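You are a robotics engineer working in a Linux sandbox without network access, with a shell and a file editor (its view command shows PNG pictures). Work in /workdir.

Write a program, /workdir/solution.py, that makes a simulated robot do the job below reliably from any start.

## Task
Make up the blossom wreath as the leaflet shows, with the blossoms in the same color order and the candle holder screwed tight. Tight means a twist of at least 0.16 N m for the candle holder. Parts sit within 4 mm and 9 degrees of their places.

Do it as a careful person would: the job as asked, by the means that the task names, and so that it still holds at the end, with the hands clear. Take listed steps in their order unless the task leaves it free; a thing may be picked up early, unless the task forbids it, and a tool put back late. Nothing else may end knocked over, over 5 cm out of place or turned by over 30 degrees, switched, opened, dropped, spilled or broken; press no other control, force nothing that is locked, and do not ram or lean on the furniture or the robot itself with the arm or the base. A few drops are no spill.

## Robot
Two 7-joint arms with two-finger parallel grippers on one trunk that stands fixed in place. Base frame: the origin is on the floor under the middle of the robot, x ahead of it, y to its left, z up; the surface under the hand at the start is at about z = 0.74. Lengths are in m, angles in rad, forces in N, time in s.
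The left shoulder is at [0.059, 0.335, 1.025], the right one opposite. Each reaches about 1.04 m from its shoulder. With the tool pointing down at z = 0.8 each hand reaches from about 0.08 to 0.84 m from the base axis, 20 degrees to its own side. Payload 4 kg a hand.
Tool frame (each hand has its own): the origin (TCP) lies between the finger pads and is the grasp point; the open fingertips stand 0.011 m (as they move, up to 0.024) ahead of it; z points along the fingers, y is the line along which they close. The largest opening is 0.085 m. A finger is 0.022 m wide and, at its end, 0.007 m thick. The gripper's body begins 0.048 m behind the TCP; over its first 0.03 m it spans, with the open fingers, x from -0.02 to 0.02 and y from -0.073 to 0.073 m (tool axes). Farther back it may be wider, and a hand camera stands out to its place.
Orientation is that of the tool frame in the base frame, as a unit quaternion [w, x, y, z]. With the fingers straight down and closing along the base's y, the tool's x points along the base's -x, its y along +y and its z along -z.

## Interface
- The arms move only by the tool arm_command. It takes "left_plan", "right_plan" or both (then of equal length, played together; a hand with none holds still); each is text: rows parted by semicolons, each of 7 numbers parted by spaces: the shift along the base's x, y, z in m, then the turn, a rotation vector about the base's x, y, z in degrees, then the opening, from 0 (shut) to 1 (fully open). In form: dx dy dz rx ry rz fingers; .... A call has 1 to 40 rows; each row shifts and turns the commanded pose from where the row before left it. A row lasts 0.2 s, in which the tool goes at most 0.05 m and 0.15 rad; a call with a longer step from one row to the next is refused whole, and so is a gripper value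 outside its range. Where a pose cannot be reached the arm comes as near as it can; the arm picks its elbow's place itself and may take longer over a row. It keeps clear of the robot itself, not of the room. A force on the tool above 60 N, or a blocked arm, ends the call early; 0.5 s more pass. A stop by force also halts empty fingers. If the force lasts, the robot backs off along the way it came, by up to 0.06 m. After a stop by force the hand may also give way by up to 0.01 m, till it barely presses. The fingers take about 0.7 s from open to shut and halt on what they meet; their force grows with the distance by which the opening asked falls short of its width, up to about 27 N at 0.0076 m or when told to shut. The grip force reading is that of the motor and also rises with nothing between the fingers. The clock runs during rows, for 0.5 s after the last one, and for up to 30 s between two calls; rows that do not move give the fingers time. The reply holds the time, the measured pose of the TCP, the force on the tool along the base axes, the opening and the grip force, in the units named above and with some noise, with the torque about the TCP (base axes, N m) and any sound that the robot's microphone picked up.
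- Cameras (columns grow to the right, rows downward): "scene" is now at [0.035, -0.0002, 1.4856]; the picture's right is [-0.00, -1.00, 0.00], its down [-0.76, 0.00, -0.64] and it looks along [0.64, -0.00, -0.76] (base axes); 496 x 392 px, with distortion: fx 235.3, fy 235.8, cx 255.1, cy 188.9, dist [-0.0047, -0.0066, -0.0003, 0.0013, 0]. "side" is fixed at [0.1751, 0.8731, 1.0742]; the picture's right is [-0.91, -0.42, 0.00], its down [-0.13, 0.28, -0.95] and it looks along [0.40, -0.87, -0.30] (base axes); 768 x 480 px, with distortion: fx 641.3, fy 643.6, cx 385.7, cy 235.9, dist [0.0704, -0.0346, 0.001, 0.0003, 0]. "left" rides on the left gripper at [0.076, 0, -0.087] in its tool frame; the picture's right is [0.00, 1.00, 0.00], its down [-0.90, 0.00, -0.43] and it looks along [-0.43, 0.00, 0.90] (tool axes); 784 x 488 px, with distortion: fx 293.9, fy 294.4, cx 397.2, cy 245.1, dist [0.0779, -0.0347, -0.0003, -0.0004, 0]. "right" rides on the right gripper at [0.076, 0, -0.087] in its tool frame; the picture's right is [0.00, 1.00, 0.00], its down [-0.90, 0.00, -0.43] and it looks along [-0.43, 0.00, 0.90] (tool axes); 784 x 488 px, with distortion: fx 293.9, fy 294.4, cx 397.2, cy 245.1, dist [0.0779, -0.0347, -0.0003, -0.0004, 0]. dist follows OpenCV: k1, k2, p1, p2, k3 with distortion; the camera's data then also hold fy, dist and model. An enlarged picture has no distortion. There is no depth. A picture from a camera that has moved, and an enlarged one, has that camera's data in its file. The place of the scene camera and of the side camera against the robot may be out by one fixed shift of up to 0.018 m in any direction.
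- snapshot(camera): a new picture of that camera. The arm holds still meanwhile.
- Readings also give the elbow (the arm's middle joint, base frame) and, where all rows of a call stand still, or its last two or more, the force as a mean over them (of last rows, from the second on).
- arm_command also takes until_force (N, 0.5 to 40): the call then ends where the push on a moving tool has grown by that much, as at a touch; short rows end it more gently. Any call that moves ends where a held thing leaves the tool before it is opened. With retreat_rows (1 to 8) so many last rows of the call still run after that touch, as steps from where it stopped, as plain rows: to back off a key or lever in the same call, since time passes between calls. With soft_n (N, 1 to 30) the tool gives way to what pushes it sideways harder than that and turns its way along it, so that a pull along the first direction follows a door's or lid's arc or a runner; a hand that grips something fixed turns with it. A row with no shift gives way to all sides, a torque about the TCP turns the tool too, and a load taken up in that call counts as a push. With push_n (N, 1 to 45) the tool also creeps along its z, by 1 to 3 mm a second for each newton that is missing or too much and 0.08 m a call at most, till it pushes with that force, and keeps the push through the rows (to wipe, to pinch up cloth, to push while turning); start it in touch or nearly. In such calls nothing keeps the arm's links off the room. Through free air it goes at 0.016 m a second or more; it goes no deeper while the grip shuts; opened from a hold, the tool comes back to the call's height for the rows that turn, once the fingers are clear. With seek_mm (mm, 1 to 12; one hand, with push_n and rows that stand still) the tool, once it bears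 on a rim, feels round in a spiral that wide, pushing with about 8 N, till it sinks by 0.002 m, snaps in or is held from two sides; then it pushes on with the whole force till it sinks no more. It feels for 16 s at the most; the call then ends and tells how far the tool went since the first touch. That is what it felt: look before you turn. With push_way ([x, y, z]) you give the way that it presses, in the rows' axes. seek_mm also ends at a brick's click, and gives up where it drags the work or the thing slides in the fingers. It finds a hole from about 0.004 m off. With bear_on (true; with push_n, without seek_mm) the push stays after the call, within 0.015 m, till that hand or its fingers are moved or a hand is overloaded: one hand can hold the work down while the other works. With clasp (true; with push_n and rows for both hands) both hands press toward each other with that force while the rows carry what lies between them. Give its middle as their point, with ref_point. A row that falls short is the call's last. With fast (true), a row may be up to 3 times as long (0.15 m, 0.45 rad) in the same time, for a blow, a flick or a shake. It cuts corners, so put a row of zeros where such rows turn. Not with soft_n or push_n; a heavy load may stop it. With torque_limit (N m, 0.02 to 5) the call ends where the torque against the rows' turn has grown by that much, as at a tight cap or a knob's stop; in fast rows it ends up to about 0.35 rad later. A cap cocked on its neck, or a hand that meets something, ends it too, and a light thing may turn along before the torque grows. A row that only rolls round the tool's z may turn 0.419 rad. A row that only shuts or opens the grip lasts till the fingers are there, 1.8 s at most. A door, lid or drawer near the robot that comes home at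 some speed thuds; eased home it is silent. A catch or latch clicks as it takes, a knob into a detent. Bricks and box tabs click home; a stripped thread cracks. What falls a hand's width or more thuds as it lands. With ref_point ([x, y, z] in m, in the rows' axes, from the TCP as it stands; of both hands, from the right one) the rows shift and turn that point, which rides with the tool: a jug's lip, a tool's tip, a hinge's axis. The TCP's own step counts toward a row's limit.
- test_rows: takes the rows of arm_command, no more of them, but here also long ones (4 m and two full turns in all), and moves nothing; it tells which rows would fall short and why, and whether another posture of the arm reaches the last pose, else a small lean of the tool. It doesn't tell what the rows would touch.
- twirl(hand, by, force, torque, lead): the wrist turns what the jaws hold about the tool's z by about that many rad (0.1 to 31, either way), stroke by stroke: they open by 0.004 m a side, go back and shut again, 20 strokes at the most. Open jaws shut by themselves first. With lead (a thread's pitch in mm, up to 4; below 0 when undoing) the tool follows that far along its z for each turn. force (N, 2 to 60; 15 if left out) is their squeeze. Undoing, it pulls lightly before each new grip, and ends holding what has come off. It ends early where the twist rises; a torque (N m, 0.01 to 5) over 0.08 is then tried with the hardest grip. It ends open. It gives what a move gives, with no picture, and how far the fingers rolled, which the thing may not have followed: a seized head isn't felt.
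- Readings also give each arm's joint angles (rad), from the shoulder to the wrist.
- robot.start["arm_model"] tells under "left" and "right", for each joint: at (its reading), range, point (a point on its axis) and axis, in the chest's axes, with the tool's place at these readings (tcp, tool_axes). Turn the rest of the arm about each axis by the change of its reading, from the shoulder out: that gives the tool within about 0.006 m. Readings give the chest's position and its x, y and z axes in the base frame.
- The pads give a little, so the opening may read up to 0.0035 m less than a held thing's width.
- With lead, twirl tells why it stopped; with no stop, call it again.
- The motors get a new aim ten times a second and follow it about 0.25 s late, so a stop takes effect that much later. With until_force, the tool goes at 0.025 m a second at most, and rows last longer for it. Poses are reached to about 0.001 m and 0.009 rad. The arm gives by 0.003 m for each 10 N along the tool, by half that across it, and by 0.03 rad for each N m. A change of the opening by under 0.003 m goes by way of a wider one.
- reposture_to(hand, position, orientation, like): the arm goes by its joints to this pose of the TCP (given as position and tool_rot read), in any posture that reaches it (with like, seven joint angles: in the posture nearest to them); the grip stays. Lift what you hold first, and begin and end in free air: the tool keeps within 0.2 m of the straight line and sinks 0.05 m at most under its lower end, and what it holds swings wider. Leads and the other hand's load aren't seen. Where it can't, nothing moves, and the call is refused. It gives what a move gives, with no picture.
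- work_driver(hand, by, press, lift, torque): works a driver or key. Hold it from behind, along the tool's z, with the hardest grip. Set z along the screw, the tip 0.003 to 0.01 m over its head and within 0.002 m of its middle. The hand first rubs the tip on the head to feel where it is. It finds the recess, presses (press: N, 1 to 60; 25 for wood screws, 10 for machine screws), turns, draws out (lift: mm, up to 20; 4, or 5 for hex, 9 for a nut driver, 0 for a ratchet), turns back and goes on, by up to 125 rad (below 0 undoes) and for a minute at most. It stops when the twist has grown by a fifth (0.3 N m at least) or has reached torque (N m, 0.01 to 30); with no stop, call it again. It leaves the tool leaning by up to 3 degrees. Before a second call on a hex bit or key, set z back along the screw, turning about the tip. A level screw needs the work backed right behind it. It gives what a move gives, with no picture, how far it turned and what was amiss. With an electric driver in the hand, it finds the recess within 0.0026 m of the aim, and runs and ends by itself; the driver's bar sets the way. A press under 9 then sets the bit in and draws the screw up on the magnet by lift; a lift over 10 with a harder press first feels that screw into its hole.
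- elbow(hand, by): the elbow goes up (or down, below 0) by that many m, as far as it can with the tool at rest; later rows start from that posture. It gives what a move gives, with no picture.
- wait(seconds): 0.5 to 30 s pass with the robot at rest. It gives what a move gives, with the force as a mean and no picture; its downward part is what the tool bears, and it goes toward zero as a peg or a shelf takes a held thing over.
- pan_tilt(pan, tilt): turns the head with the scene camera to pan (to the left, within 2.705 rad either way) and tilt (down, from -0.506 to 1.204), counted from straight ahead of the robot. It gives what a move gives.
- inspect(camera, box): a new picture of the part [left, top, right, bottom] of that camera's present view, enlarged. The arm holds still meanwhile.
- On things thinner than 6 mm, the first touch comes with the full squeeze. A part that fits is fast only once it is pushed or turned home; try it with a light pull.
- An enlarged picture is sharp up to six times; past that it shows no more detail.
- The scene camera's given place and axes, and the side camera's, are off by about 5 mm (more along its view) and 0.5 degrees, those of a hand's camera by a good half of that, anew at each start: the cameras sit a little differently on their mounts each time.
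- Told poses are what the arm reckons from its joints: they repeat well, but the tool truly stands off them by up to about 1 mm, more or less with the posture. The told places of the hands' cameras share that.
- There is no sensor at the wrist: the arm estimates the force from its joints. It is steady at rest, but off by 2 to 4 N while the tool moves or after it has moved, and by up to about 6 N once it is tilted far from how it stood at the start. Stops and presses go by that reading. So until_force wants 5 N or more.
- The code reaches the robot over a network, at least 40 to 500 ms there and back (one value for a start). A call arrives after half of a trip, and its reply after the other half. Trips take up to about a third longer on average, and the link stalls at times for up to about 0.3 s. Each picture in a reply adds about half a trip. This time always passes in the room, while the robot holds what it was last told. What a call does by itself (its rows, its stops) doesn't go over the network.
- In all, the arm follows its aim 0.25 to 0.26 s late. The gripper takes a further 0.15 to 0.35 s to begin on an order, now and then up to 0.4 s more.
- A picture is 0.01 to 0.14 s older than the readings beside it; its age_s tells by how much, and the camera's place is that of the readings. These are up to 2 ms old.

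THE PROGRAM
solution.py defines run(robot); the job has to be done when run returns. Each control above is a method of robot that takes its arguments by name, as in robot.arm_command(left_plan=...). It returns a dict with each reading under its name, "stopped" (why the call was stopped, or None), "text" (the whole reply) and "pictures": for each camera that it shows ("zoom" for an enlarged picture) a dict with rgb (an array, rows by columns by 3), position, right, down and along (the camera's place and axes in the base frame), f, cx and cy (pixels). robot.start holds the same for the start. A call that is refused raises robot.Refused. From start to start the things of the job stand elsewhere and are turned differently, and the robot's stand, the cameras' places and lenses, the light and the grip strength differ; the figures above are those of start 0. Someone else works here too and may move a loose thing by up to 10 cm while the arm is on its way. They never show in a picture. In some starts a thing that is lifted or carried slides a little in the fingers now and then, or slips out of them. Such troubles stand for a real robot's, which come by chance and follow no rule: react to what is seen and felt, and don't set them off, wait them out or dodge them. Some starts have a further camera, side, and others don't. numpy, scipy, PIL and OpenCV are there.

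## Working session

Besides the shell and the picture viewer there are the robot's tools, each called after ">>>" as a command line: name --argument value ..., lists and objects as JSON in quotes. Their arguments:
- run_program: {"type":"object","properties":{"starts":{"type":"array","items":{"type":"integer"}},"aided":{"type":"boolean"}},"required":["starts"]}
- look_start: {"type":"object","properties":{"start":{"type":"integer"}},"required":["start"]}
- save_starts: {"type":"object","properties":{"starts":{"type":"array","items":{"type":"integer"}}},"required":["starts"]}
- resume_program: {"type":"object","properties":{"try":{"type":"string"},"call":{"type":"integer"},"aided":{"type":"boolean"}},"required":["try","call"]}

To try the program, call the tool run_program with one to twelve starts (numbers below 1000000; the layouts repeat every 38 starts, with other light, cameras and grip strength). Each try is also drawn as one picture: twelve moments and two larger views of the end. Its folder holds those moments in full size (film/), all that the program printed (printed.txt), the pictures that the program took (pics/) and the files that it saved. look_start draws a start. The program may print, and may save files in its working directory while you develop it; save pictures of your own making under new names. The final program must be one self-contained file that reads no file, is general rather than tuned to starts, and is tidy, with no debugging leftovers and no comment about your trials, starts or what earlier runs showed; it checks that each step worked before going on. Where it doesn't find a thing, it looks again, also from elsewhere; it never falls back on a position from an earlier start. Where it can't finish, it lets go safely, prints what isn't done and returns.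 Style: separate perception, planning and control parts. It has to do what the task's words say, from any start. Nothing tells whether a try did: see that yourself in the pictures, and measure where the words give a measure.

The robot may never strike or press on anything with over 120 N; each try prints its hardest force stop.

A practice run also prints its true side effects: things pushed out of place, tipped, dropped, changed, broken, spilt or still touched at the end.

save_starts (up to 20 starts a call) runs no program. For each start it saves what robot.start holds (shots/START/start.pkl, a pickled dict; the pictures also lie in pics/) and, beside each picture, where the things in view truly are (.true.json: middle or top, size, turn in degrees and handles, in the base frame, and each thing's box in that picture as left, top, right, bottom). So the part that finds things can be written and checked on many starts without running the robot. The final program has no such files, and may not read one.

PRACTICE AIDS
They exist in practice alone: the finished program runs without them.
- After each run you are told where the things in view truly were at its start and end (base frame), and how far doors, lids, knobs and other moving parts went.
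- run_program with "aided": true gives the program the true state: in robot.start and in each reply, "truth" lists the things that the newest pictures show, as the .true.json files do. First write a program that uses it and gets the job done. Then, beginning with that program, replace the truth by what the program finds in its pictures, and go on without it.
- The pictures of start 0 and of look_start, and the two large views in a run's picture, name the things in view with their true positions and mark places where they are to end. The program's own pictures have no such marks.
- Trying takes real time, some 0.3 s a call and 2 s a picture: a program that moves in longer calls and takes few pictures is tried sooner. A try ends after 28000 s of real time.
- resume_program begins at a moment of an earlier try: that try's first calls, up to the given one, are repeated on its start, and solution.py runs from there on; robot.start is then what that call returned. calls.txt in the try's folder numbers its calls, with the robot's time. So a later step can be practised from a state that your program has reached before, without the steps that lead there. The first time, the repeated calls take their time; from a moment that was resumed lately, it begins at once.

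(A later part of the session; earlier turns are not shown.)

```bash
cd /workdir && cat src/40_kinematics.py src/45_paths.py
```

```text
# =============================================================================
# Planning: the arms' postures
# =============================================================================


class Chain:
    """One arm's joints. All methods take and give arrays of many postures at once."""

    def __init__(self, model, chest):
        self.rest = np.array(model["at"])
        self.low, self.high = np.array(model["range"]).T
        self.points = apply(chest, model["point"])
        self.axes = unit(model["axis"]) @ chest[:3, :3].T
        self.tool = chest @ make_pose(model["tcp"], turn(rotvec(np.array(model["tool_axes"]).T)))

    def forward(self, joints):
        """The tool's poses, and a point on each joint's axis with that axis."""
        joints = np.atleast_2d(joints)
        poses = np.tile(np.eye(4), (len(joints), 1, 1))
        points, axes = [], []
        for angle, point, axis in zip((joints - self.rest).T, self.points, self.axes):
            points.append(poses[:, :3, :3] @ point + poses[:, :3, 3])
            axes.append(poses[:, :3, :3] @ axis)
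            skew = np.cross(np.eye(3), axis)
            own = np.eye(3) + np.sin(angle)[:, None, None] * skew + (1 - np.cos(angle))[:, None, None] * (skew @ skew)
            poses[:, :3, :3] = poses[:, :3, :3] @ own
            poses[:, :3, 3] = points[-1] - poses[:, :3, :3] @ point
        return poses @ self.tool, np.stack(points, 1), np.stack(axes, 1)

    def solve(self, targets, joints, ease=np.ones(7), rounds=12):
        """The least change of the joints that reaches the targets, and whether it does."""
        joints = np.array(np.atleast_2d(joints), float)
        for _ in range(rounds):
            poses, points, axes = self.forward(joints)
            miss = np.c_[targets[..., :3, 3] - poses[:, :3, 3],
                         rotvec(targets[..., :3, :3] @ poses[:, :3, :3].transpose(0, 2, 1))]
            slopes = np.concatenate([np.cross(axes, poses[:, None, :3, 3] - points), axes], 2) * ease[:, None]
            gram = slopes.transpose(0, 2, 1) @ slopes + 1e-4 * np.eye(6)
            change = (slopes @ np.linalg.solve(gram, miss[..., None]))[..., 0] * ease
            joints += change / np.maximum(1, np.abs(change).max(1, keepdims=True) / 0.5)
        return joints, np.abs(miss).max(1) < 2e-3

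    def follow(self, poses, joints):
        """The postures that the arm takes along a path, or None where it can't."""
        track = []
        for pose in poses:
            joints, reached = self.solve(pose, joints, rounds=4)
            if not reached[0]:
                return None
            track.append(joints[0])
        return np.array(track)

    def strain(self, joints, strip):
        """How bad postures are. The arm is to stay over the strip (least y, greatest y)."""
        joints = np.atleast_2d(joints)
        points = self.forward(joints)[1]
        elbow, wrist = points[:, 3], points[:, 5]
        slack = np.minimum(joints - self.low, self.high - joints)
        sideways = np.c_[elbow[:, 1], wrist[:, 1]]
        outside = np.maximum(0, np.maximum(strip[0] - sideways, sideways - strip[1])).max(1)
        cost = (outside / 0.015) ** 2 + (np.maximum(0, 0.4 - slack) ** 2).sum(1) * 15
        cost += np.maximum(0, 0.3 - abs(joints[:, 5])) * 4
        barred = (slack.min(1) < 0.08) | (elbow[:, 2] < points[:, 1, 2] + 0.05) | (wrist[:, 0] < 0.14)
        return np.where(barred, np.inf, cost)

    def postures(self, targets, strip):
        """For each tool pose, the best posture with the elbow up, and its cost."""
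        swivels = np.array([0, -0.5, 0.5, -1.0, 1.0])
        targets = np.repeat(np.reshape(targets, (-1, 4, 4)), len(swivels), 0)
        joints = np.tile([0, 0.6, 0, 1.6, 0, 0.95, 0], (len(targets), 1))
        joints[:, 2] = np.resize(swivels, len(targets))
        hand_length = np.linalg.norm(self.tool[:3, 3] - self.points[5])
        wanted = targets[:, :3, 3] - hand_length * targets[:, :3, 2] - self.points[0]
        present = self.forward(joints)[1][:, 5] - self.points[0]
        joints[:, 0] = wrap(azimuth(wanted.T) - azimuth(present.T)) * self.axes[0, 2]
        poses, _, axes = self.forward(joints)
        rest = poses[:, :3, :3].transpose(0, 2, 1) @ targets[:, :3, :3]
        joints[:, 6] = (np.arctan2(rest[:, 1, 0] - rest[:, 0, 1], rest[:, 0, 0] + rest[:, 1, 1])
                        * (axes[:, 6] * poses[:, :3, 2]).sum(1))
        fixed_swivel = 1.0 - np.eye(7)[2]
        joints = self.solve(targets, joints, fixed_swivel, rounds=10)[0]
        flipped = joints * [1, 1, 1, 1, 1, -1, 1] + [0, 0, 0, 0, np.pi, 0, np.pi]
        joints = np.stack([joints, flipped], 1).reshape(-1, 7)
        joints, reached = self.solve(np.repeat(targets, 2, 0), joints, fixed_swivel, rounds=4)
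        joints = wrap(joints)
        cost = self.strain(joints, strip) + 0.4 * abs(joints[:, 2]) + 0.2 * abs(joints[:, 4])
        cost = np.where(reached, cost, np.inf).reshape(-1, 2 * len(swivels))
        best = np.arange(len(cost)), cost.argmin(1)
        return joints.reshape(len(cost), -1, 7)[best], cost[best]
# =============================================================================
# Planning: free room and paths
# =============================================================================


def cloud(hulls, spacing):
    """Points on the edges and diagonals of hulls, about one in each cell of that size."""
    points = np.concatenate([np.linspace(a, b, int(np.linalg.norm(a - b) / spacing) + 2)
                             for hull in hulls for a, b in combinations(hull, 2)])
    points = np.concatenate(list(hulls) + [points])
    return points[np.unique(np.round(points / spacing), axis=0, return_index=True)[1]]


@lru_cache(maxsize=None)
def hand_cloud(opening_mm):
    """Points of the fingers' ends, and of the rest of the hand, in the tool frame."""
    fingers = finger_hulls(opening_mm * MM)
    return cloud(fingers[:4], 6 * MM), cloud(fingers[4:] + HAND_HULLS, 16 * MM)


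class HeightMap:
    """The height of whatever stands on the table, over a grid."""

    CELL, CORNER, SIZE = 3 * MM, np.array([-0.1, -1.0]), (670, 440)

    def __init__(self, ground, hulls):
        heights = np.full(self.SIZE, ground, np.float32)
        for hull in sorted(hulls, key=lambda h: h[:, 2].max()):
            cv2.fillConvexPoly(heights, cv2.convexHull(self.cells(hull)), float(max(ground, hull[:, 2].max())))
        self._grown = {0: heights}

    def cells(self, points):
        cells = np.round((points[..., :2] - self.CORNER) / self.CELL).astype(np.int32)
        return np.clip(cells, 0, np.array(self.SIZE[::-1], np.int32) - 1)

    def clearance(self, poses, points, berth):
        """For each pose, the least height of its points over anything within berth of them."""
        grow = int(round(berth / self.CELL))
        if grow not in self._grown:
            disc = cv2.getStructuringElement(cv2.MORPH_ELLIPSE, (2 * grow + 1,) * 2)
            self._grown[grow] = cv2.dilate(self._grown[0], disc)
        poses = np.reshape(poses, (-1, 4, 4))
        placed = points @ poses[:, :3, :3].transpose(0, 2, 1) + poses[:, None, :3, 3]
        cells = self.cells(placed)
        return (placed[..., 2] - self._grown[grow][cells[..., 1], cells[..., 0]]).min(1)


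def straight(start, end, pace, spin=0.14):
    """Poses from start (left out) to end, at most pace and spin apart."""
    step = step_between(start, end)
    count = int(np.ceil(max(np.linalg.norm(step[:3]) / pace, np.linalg.norm(step[3:]) / spin, 1e-9)))
    return [nudged(start, step * k / count) for k in range(1, count + 1)]


def sweep(start, end, roll, bow, pace):
    """Poses from start to end that roll the tool by roll and bow out sideways by bow."""
    way = end[:3, 3] - start[:3, 3]
    lean = rotvec(swing(start[:3, 2], end[:3, 2]))
    count = int(max((np.linalg.norm(way) + abs(bow)) / pace, np.hypot(np.linalg.norm(lean), roll) / 0.14)) + 1
    aside = bow * unit(np.cross(way, UP))
    return np.array([spun(nudged(start, np.r_[s * way + np.sin(np.pi * s) * aside, s * lean]), s * roll)
                     for s in np.linspace(0, 1, count + 1)])


def lifted_over(heights, poses, points, gap):
    """The poses raised into one arch that keeps the points gap above everything."""
    needed = poses[:, 2, 3] + np.maximum(0, gap - heights.clearance(poses, points, 15 * MM))
    poses = poses.copy()
    poses[:, 2, 3] = np.minimum(np.maximum.accumulate(needed), np.maximum.accumulate(needed[::-1])[::-1])
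    return poses


def plan_route(chain, joints, start, end, heights, points, strip, pace, gap=15 * MM):
    """A clear path that the arm can follow from its posture, or None."""
    short = roll_between(start, end)
    bearable = max(chain.strain(joints, strip)[0], chain.postures(end, strip)[1][0]) + 0.7
    bows = np.array([0, -0.15, 0.15, -0.3, 0.3, -0.45, 0.45]) * min(0.3, flat_distance(start[:3, 3], end[:3, 3]))
    for roll in (short, short - np.copysign(2 * np.pi, short)):
        arches = [lifted_over(heights, sweep(start, end, roll, bow, pace), points, gap) for bow in bows]
        arch = arches[np.argmin([a[:, 2, 3].max() + 0.25 * abs(bow) for a, bow in zip(arches, bows)])]
        path = [start]
        for pose in [*arch, end]:
            if np.abs(step_between(path[-1], pose)).max() > 1e-5:
                path += straight(path[-1], pose, min(1.3 * pace, 0.049), 0.148)
        track = chain.follow(path, joints)
        if track is not None and chain.strain(track, strip).max() <= min(bearable, 1e3):
            return path[1:]
    return None


def viewpoint(eye, target, yaw, mount):
    """The tool pose that puts its camera at eye, with the target well clear of the fingers."""
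    upright = pointing_down(yaw)
    sight = upright @ [-np.sin(14 * DEG), 0, np.cos(14 * DEG)]
    rotation = swing(sight, unit(target - eye)) @ upright
    return make_pose(eye - rotation @ mount[:3, 3], rotation)
```

```bash
cd /workdir && cat src/50_plan.py
```

```text
# =============================================================================
# Planning: the order of work, and the grips
# =============================================================================

KIT = ([("quarter", "green")] * 4 + [("dish", "brass"), ("holder", "brass"), ("candle", "white")]
       + [("blossom", colour) for colour in BLOSSOM_COLOURS[::-1]] * 2 + [("leaf", "green")] * 4 + [("glass", "clear")])
DISH_FLOOR, CUP_FLOOR = 3 * MM, 18 * MM
# The holder's thread: its pitch, its length, and the torque to which it is tightened.
PITCH, THREAD_LENGTH, TIGHT = 1 * MM, 3 * MM, 0.26


@dataclass
class Handling:
    """How a kind of part is gripped and put in.

    width is its size between the pads, low the height of the fingertips on it, and depth
    how far it goes down from the first possible touch to its seat.
    """
    width: float
    low: float
    depth: float

    @property
    def open_width(self):
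        return self.width + 13 * MM


HANDLING = {kind: Handling(*np.array(sizes) * MM) for kind, sizes in {
    "quarter": (43.5, 4.0, 17.4), "dish": (60.2, 3.0, 13.0), "holder": (42.2, 16.0, 10.3), "leaf": (13.7, 24.5, 16.0),
    "blossom": (12.4, 35.0, 16.0), "candle": (34.0, 26.0, 15.4), "glass": (52.4, 77.0, 98.0)}.items()}


@dataclass(eq=False)
class Step:
    """A part that is to go onto its seat, given in the frame of the base."""
    kind: str
    colour: str
    seat: np.ndarray

    def __str__(self):
        return f"{self.colour} {self.kind}"


def steps_of_leaflet(eyelet_colours):
    """The leaflet's steps in their order."""
    def on_ring(angle, z):
        return make_pose(RING_MIDDLE * heading(angle) + z * UP, turn(UP * angle))

    def picks(kind, colour):
        return [Step(kind, colour, on_ring(angle, RING_HEIGHT - STEM_LENGTH))
                for angle, wanted in zip(EYELET_ANGLES, eyelet_colours) if wanted == colour]

    return ([Step("quarter", "green", on_ring(angle * DEG, 0)) for angle in (315, 45, 225, 135)]
            + [Step("dish", "brass", np.eye(4)), Step("holder", "brass", make_pose(DISH_FLOOR * UP))]
            + picks("leaf", "green") + [step for colour in BLOSSOM_COLOURS for step in picks("blossom", colour)]
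            + [Step("candle", "white", make_pose((DISH_FLOOR + CUP_FLOOR) * UP)),
               Step("glass", "clear", make_pose(DISH_FLOOR * UP))])


class Table:
    """All that is known of the things on the table. lost tells where missing parts last were."""

    def __init__(self, base):
        self.base, self.leaflet, self.terrain = base, None, None
        self.parts, self.lost = [Part(kind, colour) for kind, colour in KIT], {}
        self.middle = base[:3, 3] - BASE_THICKNESS * UP

    def known(self, but=None):
        return [part for part in self.parts if part.pose is not None and part is not but]

    def missing(self):
        return [part for part in self.parts if part.pose is None]

    def seated(self, *kinds):
        return [part for part in self.parts if part.kind in kinds and part.seat is not None]

    def loose(self, step):
        """The known parts that could serve for a step."""
        return [part for part in self.known() if str(part) == str(step) and part.seat is None]

    def lose(self, part):
        self.lost[part] = part.middle
        part.pose = part.seat = None

    def sits(self, part, seat):
        """Whether a part sits on a seat. The holder may still stand on top of its thread."""
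        off = inverse(self.base @ seat) @ part.pose
        turned = np.linalg.norm(rotvec(off[:3, :3])) if part.kind == "quarter" else tilt_of(off)
        return (flat_distance(off[:3, 3], 0) < 3 * MM and turned < 6 * DEG
                and abs(off[2, 3]) < 2.5 * MM + (part.kind == "holder") * THREAD_LENGTH)

    def strip(self, side):
        """The least and the greatest y for an arm's elbow and wrist: over its own half of the table."""
        return sorted(self.middle[1] + side * np.array([-0.2, 0.53]))

    def area(self, middle, halves):
        return Area(middle, halves, self.middle[2], self.leaflet)

    def heights(self, but=None):
        hulls = [hull for part in self.known(but) for hull in part.hulls]
        hulls += [apply(self.base, arc(BASE_RADIUS, 0, 48)[0])]
        hulls += [apply(self.base @ pose, hull) for shape, pose in BARE_BASE.members for hull in shape.hulls]
        if self.leaflet is not None:
            hulls += [apply(self.leaflet, hull) for hull in LEAFLET.hulls]
        if self.terrain is None:
            return HeightMap(self.middle[2] + SHAPES["glass"].height, hulls)
        return HeightMap(self.middle[2] - MAT_THICKNESS, hulls + self.terrain)

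    def built(self):
        """The shape of the ring as far as it is built, with the pegs and the stud that still show."""
        covered = [part.seat[:3, 3] for part in self.seated("quarter", "dish")]
        return Group([(part.shape, part.seat) for part in self.seated("quarter")]
                     + [(shape, pose) for shape, pose in BARE_BASE.members[1:]
                        if all(flat_distance(pose[:3, 3], place) > 0.04 for place in covered)])

    def host(self, step):
        """The shape, in the frame of the base, by which a step's seat is found."""
        def distance(pose):
            return flat_distance(pose[:3, 3], step.seat[:3, 3])

        if step.kind in ("dish", "holder"):
            return STUD_END
        if step.kind == "quarter":
            return Group([(shape, pose) for shape, pose in BARE_BASE.members if distance(pose) < 0.04])
        hosts = self.seated({"candle": "holder", "glass": "dish"}.get(step.kind, "quarter"))
        host = min(hosts, key=lambda part: distance(part.seat))
        return Group([(host.shape, host.seat)])

    def move_base(self, base):
        for part in self.seated(*SHAPES):
            part.pose = spun(base @ part.seat, roll_between(self.base @ part.seat, part.pose))
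        self.base = base


def hand_on(kind, spin, lean=0.0, higher=0.0):
    """The tool's pose on a part. spin is the camera's side; lean raises that side of the hand.

    A leaning hand takes a pick's knob with the pads' lower corners, clear of its crown.
    A quarter is taken where its sides lie square to the fingers.
    """
    handling, rotation = HANDLING[kind], pointing_down(spin) @ turn([0, lean, 0])
    tip = fingertip_depth(handling.width)
    if kind in ("leaf", "blossom"):
        side = 1 if lean < 0 else -1
        on_tool = [side * 11 * MM, 0, tip]
        on_part = side * np.interp(abs(lean) / DEG, (0, 25, 55), (11, 3, -0.5)) * MM * heading(spin)
    else:
        corner = 9 * MM * np.cos(lean) + 11.5 * MM * abs(np.sin(lean))
        on_tool, on_part = [0, 0, tip - 9 * MM], max(9 * MM, corner + 2.5 * MM - handling.low) * UP
    if kind == "quarter":
        on_part += RING_MIDDLE * (heading(wrap(spin - 90 * DEG, np.pi)) - heading(0))
    return make_pose(on_part + (handling.low + higher) * UP - rotation @ on_tool, rotation)


def backed_off(tool, distance):
    return shifted(tool, -distance * tool[:3, 2])


class Planner:
    """Chooses poses for one arm, as it now stands, that keep clear of all but one part."""

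    def __init__(self, table, chain, joints, side, part=None):
        self.table, self.chain, self.joints, self.side, self.part = table, chain, joints, side, part
        self.heights = table.heights(but=part)

    def costs(self, tools, width):
        """How awkward it is for the hand, opened so wide, to come to each tool pose; inf where it can't."""
        tools, strip = np.array(tools), self.table.strip(self.side)
        before = np.array([backed_off(tool, 0.08) for tool in tools])
        fingers, body = hand_cloud(round(width / MM))
        cost = 1.5 * (1 + tools[:, 2, 2])
        for berth, weight in ((3 * MM, np.inf), (6 * MM, 0.8), (12 * MM, 0.3), (21 * MM, 0.1)):
            tight = ((self.heights.clearance(tools, fingers, berth) < 1.2 * MM)
                     | (self.heights.clearance(tools, body, 2 * berth) < 2 * berth))
            cost[tight] += weight
        free = np.isfinite(cost) & (self.heights.clearance(before, body, 6 * MM) > 6 * MM)
        cost[~free] = np.inf
        if free.any():
            postures, strain = self.chain.postures(tools[free], strip)
            cost[free] += strain + 0.06 * abs(postures[:, 6] - self.joints[6])
            cost[free] += self.chain.postures(before[free], strip)[1]
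        return cost

    def best(self, tools, width):
        costs = self.costs(tools, width)
        return tools[costs.argmin()] if np.isfinite(costs.min()) else None

    def grip(self, seat):
        """The tool's pose on the part that serves best both to take it and to seat it, and its cost."""
        part, width = self.part, HANDLING[self.part.kind].open_width
        tipped, is_round = tilt_of(part.pose) > 20 * DEG, part.kind != "quarter"
        if is_round:
            spins, off_centre = np.arange(0, 360, 15) * DEG + tipped * azimuth(part.pose[2, :3]), 0
        else:
            spins = np.add.outer([90, 270], range(-30, 31, 10)).ravel() * DEG
            off_centre = 3 * abs(np.cos(spins))
        best, least = None, 12.0
        for lean, higher in grid([0, 10, -10, 18, -18, 26, -26, 35, -35, 45, 55], [0, 1.5, 3]) * [DEG, MM]:
            extra = (1.2 if tipped else 4) * abs(lean) + 0.2 * (lean < 0) + 0.6 * higher / MM
            if extra < least:
                grips = np.array([hand_on(part.kind, spin, lean, higher) for spin in spins])
                cost = extra + off_centre + self.costs(part.pose @ grips, width)
                if cost.min() < least:
                    at_seat = self.costs(self.table.base @ seat @ grips, width)
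                    cost += at_seat.min() if is_round else at_seat
                if cost.min() < least:
                    best, least = grips[cost.argmin()], cost.min()
        return best, least

    def placing(self, seat, grip):
        """The best tool pose that has the part, gripped so, on its seat, or None."""
        spins = np.arange(0, 360, 360 if self.part.kind == "quarter" else 15) * DEG
        return self.best([spun(self.table.base @ seat, spin) @ grip for spin in spins],
                         HANDLING[self.part.kind].open_width)

    def holding_down(self):
        """A pose of the shut hand just over the ring, leaning well away from its middle, or None."""
        tools = []
        for angle, camera in grid(self.side * np.arange(45, 140, 15) * DEG, [-90 * DEG, 90 * DEG]):
            rotation = turn(40 * DEG * heading(angle + 90 * DEG)) @ pointing_down(angle + camera)
            tip = self.table.base[:3, 3] + (BASE_RADIUS - 11 * MM) * heading(angle) + (RING_HEIGHT + 10 * MM) * UP
            tools.append(backed_off(make_pose(tip, rotation), fingertip_depth(0)))
        return self.best(tools, 0)
```

```bash
cd /workdir && cat src/70_hand.py src/80_job.py
```

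```text
# =============================================================================
# Control: one hand's work at the table
# =============================================================================

# The camera's side, its lean and its distance for the views that calibrate it.
CALIBRATION_VIEWS = ((170, 14, 0.30), (140, 38, 0.31), (80, -12, 0.28), (-10, 14, 0.26))
# Ahead and outward from the base: the places over which a hand looks at its half of the table.
FIRST_SURVEY = ((0.07, 0), (-0.07, 0), (-0.07, 0.19), (0.07, 0.19), (0.07, 0.38), (-0.07, 0.38))
SECOND_SURVEY = ((0.13, -0.04), (0, 0.08), (-0.11, 0.1), (-0.09, 0.28), (0.14, 0.14), (0.14, 0.32), (0, 0.42))
TOUCH = 9


class Hand:
    """held is the part between the fingers, grip the tool's pose on it, and source where it was taken."""

    def __init__(self, arm, table):
        self.arm, self.table, self.parked = arm, table, False
        self.held = self.grip = self.source = None

    def planner(self, part=None):
        return Planner(self.table, self.arm.chain, self.arm.joints, self.arm.side, part)

    # ----- moving

    def travel(self, target, rest=2):
        arm, strip, self.parked = self.arm, self.table.strip(self.arm.side), False
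        points = np.concatenate(hand_cloud(round(max(arm.opening, arm.width) / MM)))
        if self.held:
            points = np.r_[points, apply(inverse(self.grip), cloud(self.held.shape.hulls, 8 * MM))]
        heights, pace = self.table.heights(but=self.held), 0.03 if self.held else 0.045

        def route():
            return plan_route(arm.chain, arm.joints, arm.aim, target, heights, points, strip, pace)

        path = route()
        if path is None:
            here, there = (shifted(pose, max(0, self.table.middle[2] + 0.3 - pose[2, 3]) * UP)
                           for pose in (arm.aim, target))
            joints, cost = arm.chain.postures(there, strip)
            if not np.isfinite(cost[0]):
                raise Trouble(f"the {arm.name} hand can't get there")
            arm.glide(straight(arm.aim, here, pace), rest=0)
            arm.reposture(there, joints[0])
            path = route() or straight(arm.aim, target, pace)
        arm.glide(path, rest)

    def park(self):
        if not self.parked:
            side, middle = self.arm.side, self.table.middle
            self.travel(make_pose([0.40, middle[1] + side * 0.42, middle[2] + 0.3], pointing_down(-side * 90 * DEG)), 0)
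            self.parked = True

    def rise(self, height):
        self.arm.glide(straight(self.arm.aim, shifted(self.arm.aim, height * UP), 8 * MM), rest=0)

    # ----- looking

    def view_from(self, eye, target, yaw, points):
        self.travel(viewpoint(eye, target, yaw, self.arm.mount))
        return self.arm.look(points)

    def calibrate(self):
        """Finds how the camera sits on the hand, how it sees colours, and where the base is.

        Tells the height at which this camera sees the base.
        """
        arm, base = self.arm, self.table.base
        middle = base[:3, 3].copy()
        tools, views, bases = [], [], []
        for side, lean, distance in CALIBRATION_VIEWS:
            yaw = -arm.side * side * DEG
            eye = middle + distance * (heading(yaw) * np.sin(lean * DEG) + UP * np.cos(lean * DEG))
            views.append(self.view_from(eye, middle, yaw, middle + arc(0.15, 0, 16)[0]))
            base = fit_bare_base(views[-1], base).pose
            tools.append(arm.pose)
            bases.append(base)
        arm.mount, base = calibrate(tools, views, bases, arm.mount)
        arm.balance += np.median(views[0].hues(base[:3, 3] + arc(0.07, 0, 100)[0]), 0)
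        self.table.base, self.table.middle = levelled(base), base[:3, 3] - BASE_THICKNESS * UP
        return base[2, 3]

    def survey(self, places):
        """Views of this hand's half of the table."""
        side, views = self.arm.side, []
        for ahead, outward in places:
            below = self.table.middle + [ahead, side * outward, BASE_THICKNESS]
            target = below + [0, side * 0.077, 0]
            ends = target + np.outer([-0.27 - ahead, 0.27 - ahead], heading(0))
            views.append(self.view_from(below + 0.31 * UP, target, -side * 90 * DEG, ends))
        return views

    def views_round(self, place, radius):
        """Views from three sides of what lies within a radius of a place."""
        side, middle = self.arm.side, self.table.middle
        target = np.r_[place[:2], middle[2] + 0.02]
        above = middle + np.clip(target - middle, (-0.06, -0.36, 0.3), (0.06, 0.36, 0.3))
        for offset in ((0.07, -0.06), (-0.07, -0.06), (0, 0.04)):
            yield self.view_from(above + np.r_[offset, 0] * [1, side, 0], target, -side * 90 * DEG,
                                 target + arc(radius, 0, 12)[0])

    def look_at(self, points, *parts):
        """A close view with the picks masked out that could be mistaken for those parts, or hide them."""
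        others = [other for other in self.table.seated("leaf", "blossom", "candle") if other not in parts]
        return self.arm.look(points).without(hull for other in others for hull in other.hulls)

    def examine(self, part):
        """Takes the exact pose of a part under the hand."""
        pose = sight_lying(part, self.look_at(part.box(0.02), part))
        if pose is None:
            self.table.lose(part)
            raise Trouble(f"the {part} is not where it should be")
        part.pose = pose

    def find_base_again(self):
        table = self.table
        for view in self.views_round(table.base[:3, 3], 0.22):
            if self.held:
                self.held.pose = self.arm.pose @ inverse(self.grip)
            base = sight_moved(table.built(), table.base, view.without(self.held.hulls if self.held else ()))
            if base is not None:
                return table.move_base(base)
        raise Trouble("the base is not to be seen")

    # ----- handling

    def grips(self, part):
        return abs(self.arm.opening - HANDLING[part.kind].width + 1.5 * MM) < 4.5 * MM

    def take(self, part, grip):
        arm, handling, expected = self.arm, HANDLING[part.kind], part.pose
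        arm.width = handling.open_width
        self.travel(backed_off(expected @ grip, 0.075))
        self.examine(part)
        if part.kind != "quarter":
            grip = spun(np.eye(4), roll_between(part.pose, expected)) @ grip
        tool = part.pose @ grip
        if flat_distance(part.pose[:3, 3], expected[:3, 3]) > 8 * MM:
            raise Trouble(f"the {part} has moved")
        arm.settle(backed_off(tool, 0.05 if part.kind == "candle" else 0.03))
        met = arm.slide(tool, 4 * MM, until_force=TOUCH)
        if not met:
            arm.set_width(handling.width - 12 * MM, rest=2)
        if met or not self.grips(part):
            self.let_go(part)
            raise Trouble(f"the fingers did not get round the {part}")
        self.held, self.grip, self.source = part, grip, tool
        way = part.pose[:3, 2] if tilt_of(part.pose) < 20 * DEG else UP
        arm.glide(straight(arm.aim, shifted(arm.aim, 0.022 * way), 6 * MM), rest=0)

    def let_go(self, part):
        self.arm.set_width(HANDLING[part.kind].open_width, rest=2)
        self.held = None
        self.arm.glide(straight(self.arm.aim, backed_off(self.arm.aim, 0.075), 0.015))

    def line_up(self, step):
        """Looks at the held part over its seat, and gives the tool's pose with the part seated."""
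        arm, table, part = self.arm, self.table, self.held
        tool = self.planner(part).placing(shifted(step.seat, 2 * MM * UP), self.grip)
        if tool is None:
            self.put_back()
            raise Trouble(f"the {part} can't be seated as it is held")
        seat = table.base @ step.seat
        aside = 0.045 * (seat[:3, 0] if step.kind == "quarter" else unit(tool[:3, 0] * [1, 1, 0]))
        self.travel(shifted(tool, (HANDLING[step.kind].depth + 0.03) * UP - aside))
        if not self.grips(part):
            raise Trouble(f"the {part} has slipped from the fingers")
        part.pose = arm.pose @ inverse(self.grip)
        held = sight_held(part, arm.pose, self.look_at(part.box(0.015), part))
        if held is not None:
            part.pose, self.grip = held, inverse(held) @ arm.pose
        view = self.look_at(apply(seat, arc(0.04 if step.kind in ("dish", "holder") else 0.06, 0.015, 8)[0]), part)
        base = sight_fixed(table.host(step), table.base, view.without(part.hulls), seat[:3, 3])
        if base is None:
            self.find_base_again()
            raise Trouble(f"the seat of the {part} was not where it should be")
        table.move_base(base)
        seat = base @ step.seat
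        return spun(seat, (step.kind != "quarter") * roll_between(seat, part.pose)) @ self.grip

    def put(self, step, aside):
        """Lowers the held part onto its seat, or that much aside of it, lets go and looks at it."""
        arm, part, depth = self.arm, self.held, HANDLING[step.kind].depth
        tool = shifted(self.line_up(step), aside)
        arm.glide(straight(arm.aim, shifted(tool, (depth + 0.025) * UP), 0.02))
        arm.settle(shifted(tool, (depth + 3 * MM) * UP))
        arm.slide(shifted(tool, -5 * MM * UP), 2.5 * MM, until_force=TOUCH)
        part.pose = arm.pose @ inverse(self.grip)
        if arm.pose[2, 3] - tool[2, 3] > 3 * MM + (part.kind == "holder") * THREAD_LENGTH and self.grips(part):
            self.rise(tool[2, 3] + depth + 0.01 - arm.pose[2, 3])
            raise Trouble(f"the {part} did not go in")
        part.pose = shifted(tool, -aside) @ inverse(self.grip)
        self.let_go(part)
        self.examine(part)

    def put_back(self):
        """Sets the held part down where it was taken."""
        part = self.held
        self.travel(shifted(self.source, 0.035 * UP))
        self.arm.slide(shifted(self.source, -3 * MM * UP), 2.5 * MM, until_force=6)
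        part.pose = self.arm.pose @ inverse(self.grip)
        self.let_go(part)

    def recover(self):
        """After a trouble: notices a part that is no longer between the fingers."""
        part = self.held
        if part:
            self.arm.run([], rest=4)
            part.pose = self.arm.pose @ inverse(self.grip)
            if not self.grips(part):
                self.table.lose(part)
                self.let_go(part)

    def hold_base_down(self):
        """Presses on the ring with the shut fingers, where there is room for it."""
        arm, tool = self.arm, self.planner().holding_down()
        if tool is not None:
            arm.width = 0.0
            self.travel(tool)
            arm.slide(shifted(tool, -0.015 * UP), 2.5 * MM, until_force=TOUCH)
            arm.slide(shifted(arm.aim, -4 * MM * UP), 2 * MM)

    def come_onto(self, holder, seat):
        """Brings the open, upright fingers round the holder on its stud."""
        arm, tool = self.arm, self.planner(holder).placing(shifted(seat, MM * UP), hand_on("holder", 0))
        if tool is None:
            raise Trouble("the holder is out of reach")
        arm.width = HANDLING["holder"].open_width
        self.travel(backed_off(tool, 0.04))
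        if arm.slide(tool, 4 * MM, until_force=TOUCH):
            self.rise(0.05)
            raise Trouble("the fingers did not get round the holder")

    def screw_home(self):
        """Turns the holder till it has twice withstood the torque. Tells how far it went."""
        total, was_tight = 0.0, False
        for _ in range(6):
            rolled, tight = self.arm.twirl(2.0 if was_tight else 31.0, TIGHT)
            if tight and was_tight and rolled < 0.3:
                return total
            total, was_tight = total + rolled, tight
        raise Trouble("the holder does not come tight")
# =============================================================================
# Control: the whole job
# =============================================================================

TRIES = 9


class Job:
    def __init__(self, robot):
        self.link = Link(robot)
        pictures = [picture for camera, picture in robot.start["pictures"].items() if camera != "side"]
        self.table = Table(find_base([View(picture, told_pose(picture)) for picture in pictures], 0.76).pose)
        self.hands = [Hand(Arm(self.link, name), self.table) for name in ("left", "right")]
        self.steps = []

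    def undone(self):
        return [step for step in self.steps if not any(part.seat is step.seat for part in self.table.parts)]

    def hand_for(self, place):
        return self.hands[int(place[1] < self.table.middle[1])]

    def alone(self, hand):
        """Gets the other hand out of this one's way."""
        for other in self.hands:
            if other is not hand:
                other.park()
        return hand

    def study_table(self):
        """Calibrates the cameras, reads the leaflet, and finds the parts and what else is in the way."""
        table, views, levels = self.table, [], []
        for hand in self.hands:
            levels.append(self.alone(hand).calibrate())
            views += hand.survey(FIRST_SURVEY)
        table.base[2, 3] = np.mean(levels)
        for hand, level in zip(self.hands, levels):
            hand.arm.mount[2, 3] += level - table.base[2, 3]
        self.alone(None)
        picture = self.link.call("snapshot", camera="scene")["pictures"]["scene"]
        scene = View(picture, told_pose(picture))
        table.leaflet = find_leaflet(scene, views[:4] + views[6:10], table.base).pose
        picture = self.link.enlarge("scene", scene, apply(table.leaflet, LEAFLET_CORNERS))
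        self.steps = steps_of_leaflet(read_eyelet_colours(View(picture, told_pose(picture)), table.leaflet))
        area = table.area(table.middle, (0.3, 0.56))
        find_parts(table.parts, [], views, area)
        table.terrain = map_terrain(views, area, table.base, table.known())
        self.search_table()

    def search_table(self):
        """Looks over the whole table for the parts that are missing."""
        table = self.table
        if table.missing():
            views = [view for hand in self.hands for view in self.alone(hand).survey(SECOND_SURVEY)]
            find_parts(table.missing(), table.known(), views, table.area(table.middle, (0.32, 0.6)))

    def search_lost(self):
        """Looks for lost parts round the places where they last were."""
        table = self.table
        while table.lost:
            part, place = table.lost.popitem()
            views = list(self.alone(self.hand_for(place)).views_round(place, 0.17))
            if find_parts([part], table.known(), views, table.area(place, (0.2, 0.2))):
                self.search_table()

    def fetch(self, step):
        """Takes the handiest part for a step, and gives the hand that holds it."""
        table = self.table
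        if not table.loose(step):
            self.search_table()
        options = [(*self.hand_for(part.middle).planner(part).grip(step.seat), part) for part in table.loose(step)]
        if not options:
            raise Trouble(f"no {step} is to be seen")
        grip, _, part = min(options, key=lambda option: option[1])
        if grip is None:
            table.lose(part)
            raise Trouble(f"the {part} can't be gripped as it lies")
        hand = self.alone(self.hand_for(part.middle))
        hand.take(part, grip)
        return hand

    def screw_on(self, holder, seat):
        """One hand keeps the base from turning while the other screws the holder tight."""
        worker, helper = sorted(self.hands, key=lambda hand: hand.parked)
        worker.come_onto(holder, seat)
        try:
            helper.hold_base_down()
            turned = worker.screw_home()
        finally:
            helper.rise(0.03)
            helper.park()
            worker.let_go(holder)
        worker.examine(holder)
        proud = (inverse(self.table.base @ seat) @ holder.pose)[2, 3]
        if min(proud, THREAD_LENGTH - turned / (2 * np.pi) * PITCH) > THREAD_LENGTH / 2:
            worker.come_onto(holder, seat)
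            worker.arm.twirl(-turned - np.pi, 2 * TIGHT)
            worker.let_go(holder)
            raise Trouble("the holder jammed on its thread")

    def attempt(self, step, aside):
        table = self.table

        def sitting():
            return [part for part in table.loose(step) if table.sits(part, step.seat)]

        holding = [hand for hand in self.hands if hand.held]
        if not holding:
            self.search_lost()
        if holding or not sitting():
            (holding[0] if holding else self.fetch(step)).put(step, aside)
        if not sitting():
            raise Trouble(f"the {step} does not sit right")
        part = sitting()[0]
        if step.kind == "holder":
            self.screw_on(part, step.seat)
        part.seat = step.seat

    def do(self, step):
        """Does a step. Later tries feel for the seat a little to one side."""
        for count in range(TRIES):
            try:
                return self.attempt(step, (count > 2) * 0.8 * MM * heading(2.4 * count))
            except Trouble as trouble:
                print(f"{step}: {trouble}")
                for hand in self.hands:
                    hand.recover()
        raise Trouble(f"the {step} could not be put in its place")

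    def clear_hands(self):
        for hand in self.hands:
            try:
                if hand.held:
                    hand.put_back()
                hand.park()
            except Trouble as trouble:
                print(f"The {hand.arm.name} hand is not clear: {trouble}")


def run(robot):
    job = Job(robot)
    try:
        job.study_table()
        for step in job.steps:
            job.do(step)
    except Trouble as trouble:
        print(f"Stopped: {trouble}")
    job.clear_hands()
    undone = ", ".join(map(str, job.undone())) if job.steps else "the whole wreath"
    print(f"Not done: {undone}" if undone else "The wreath is made up.")
```

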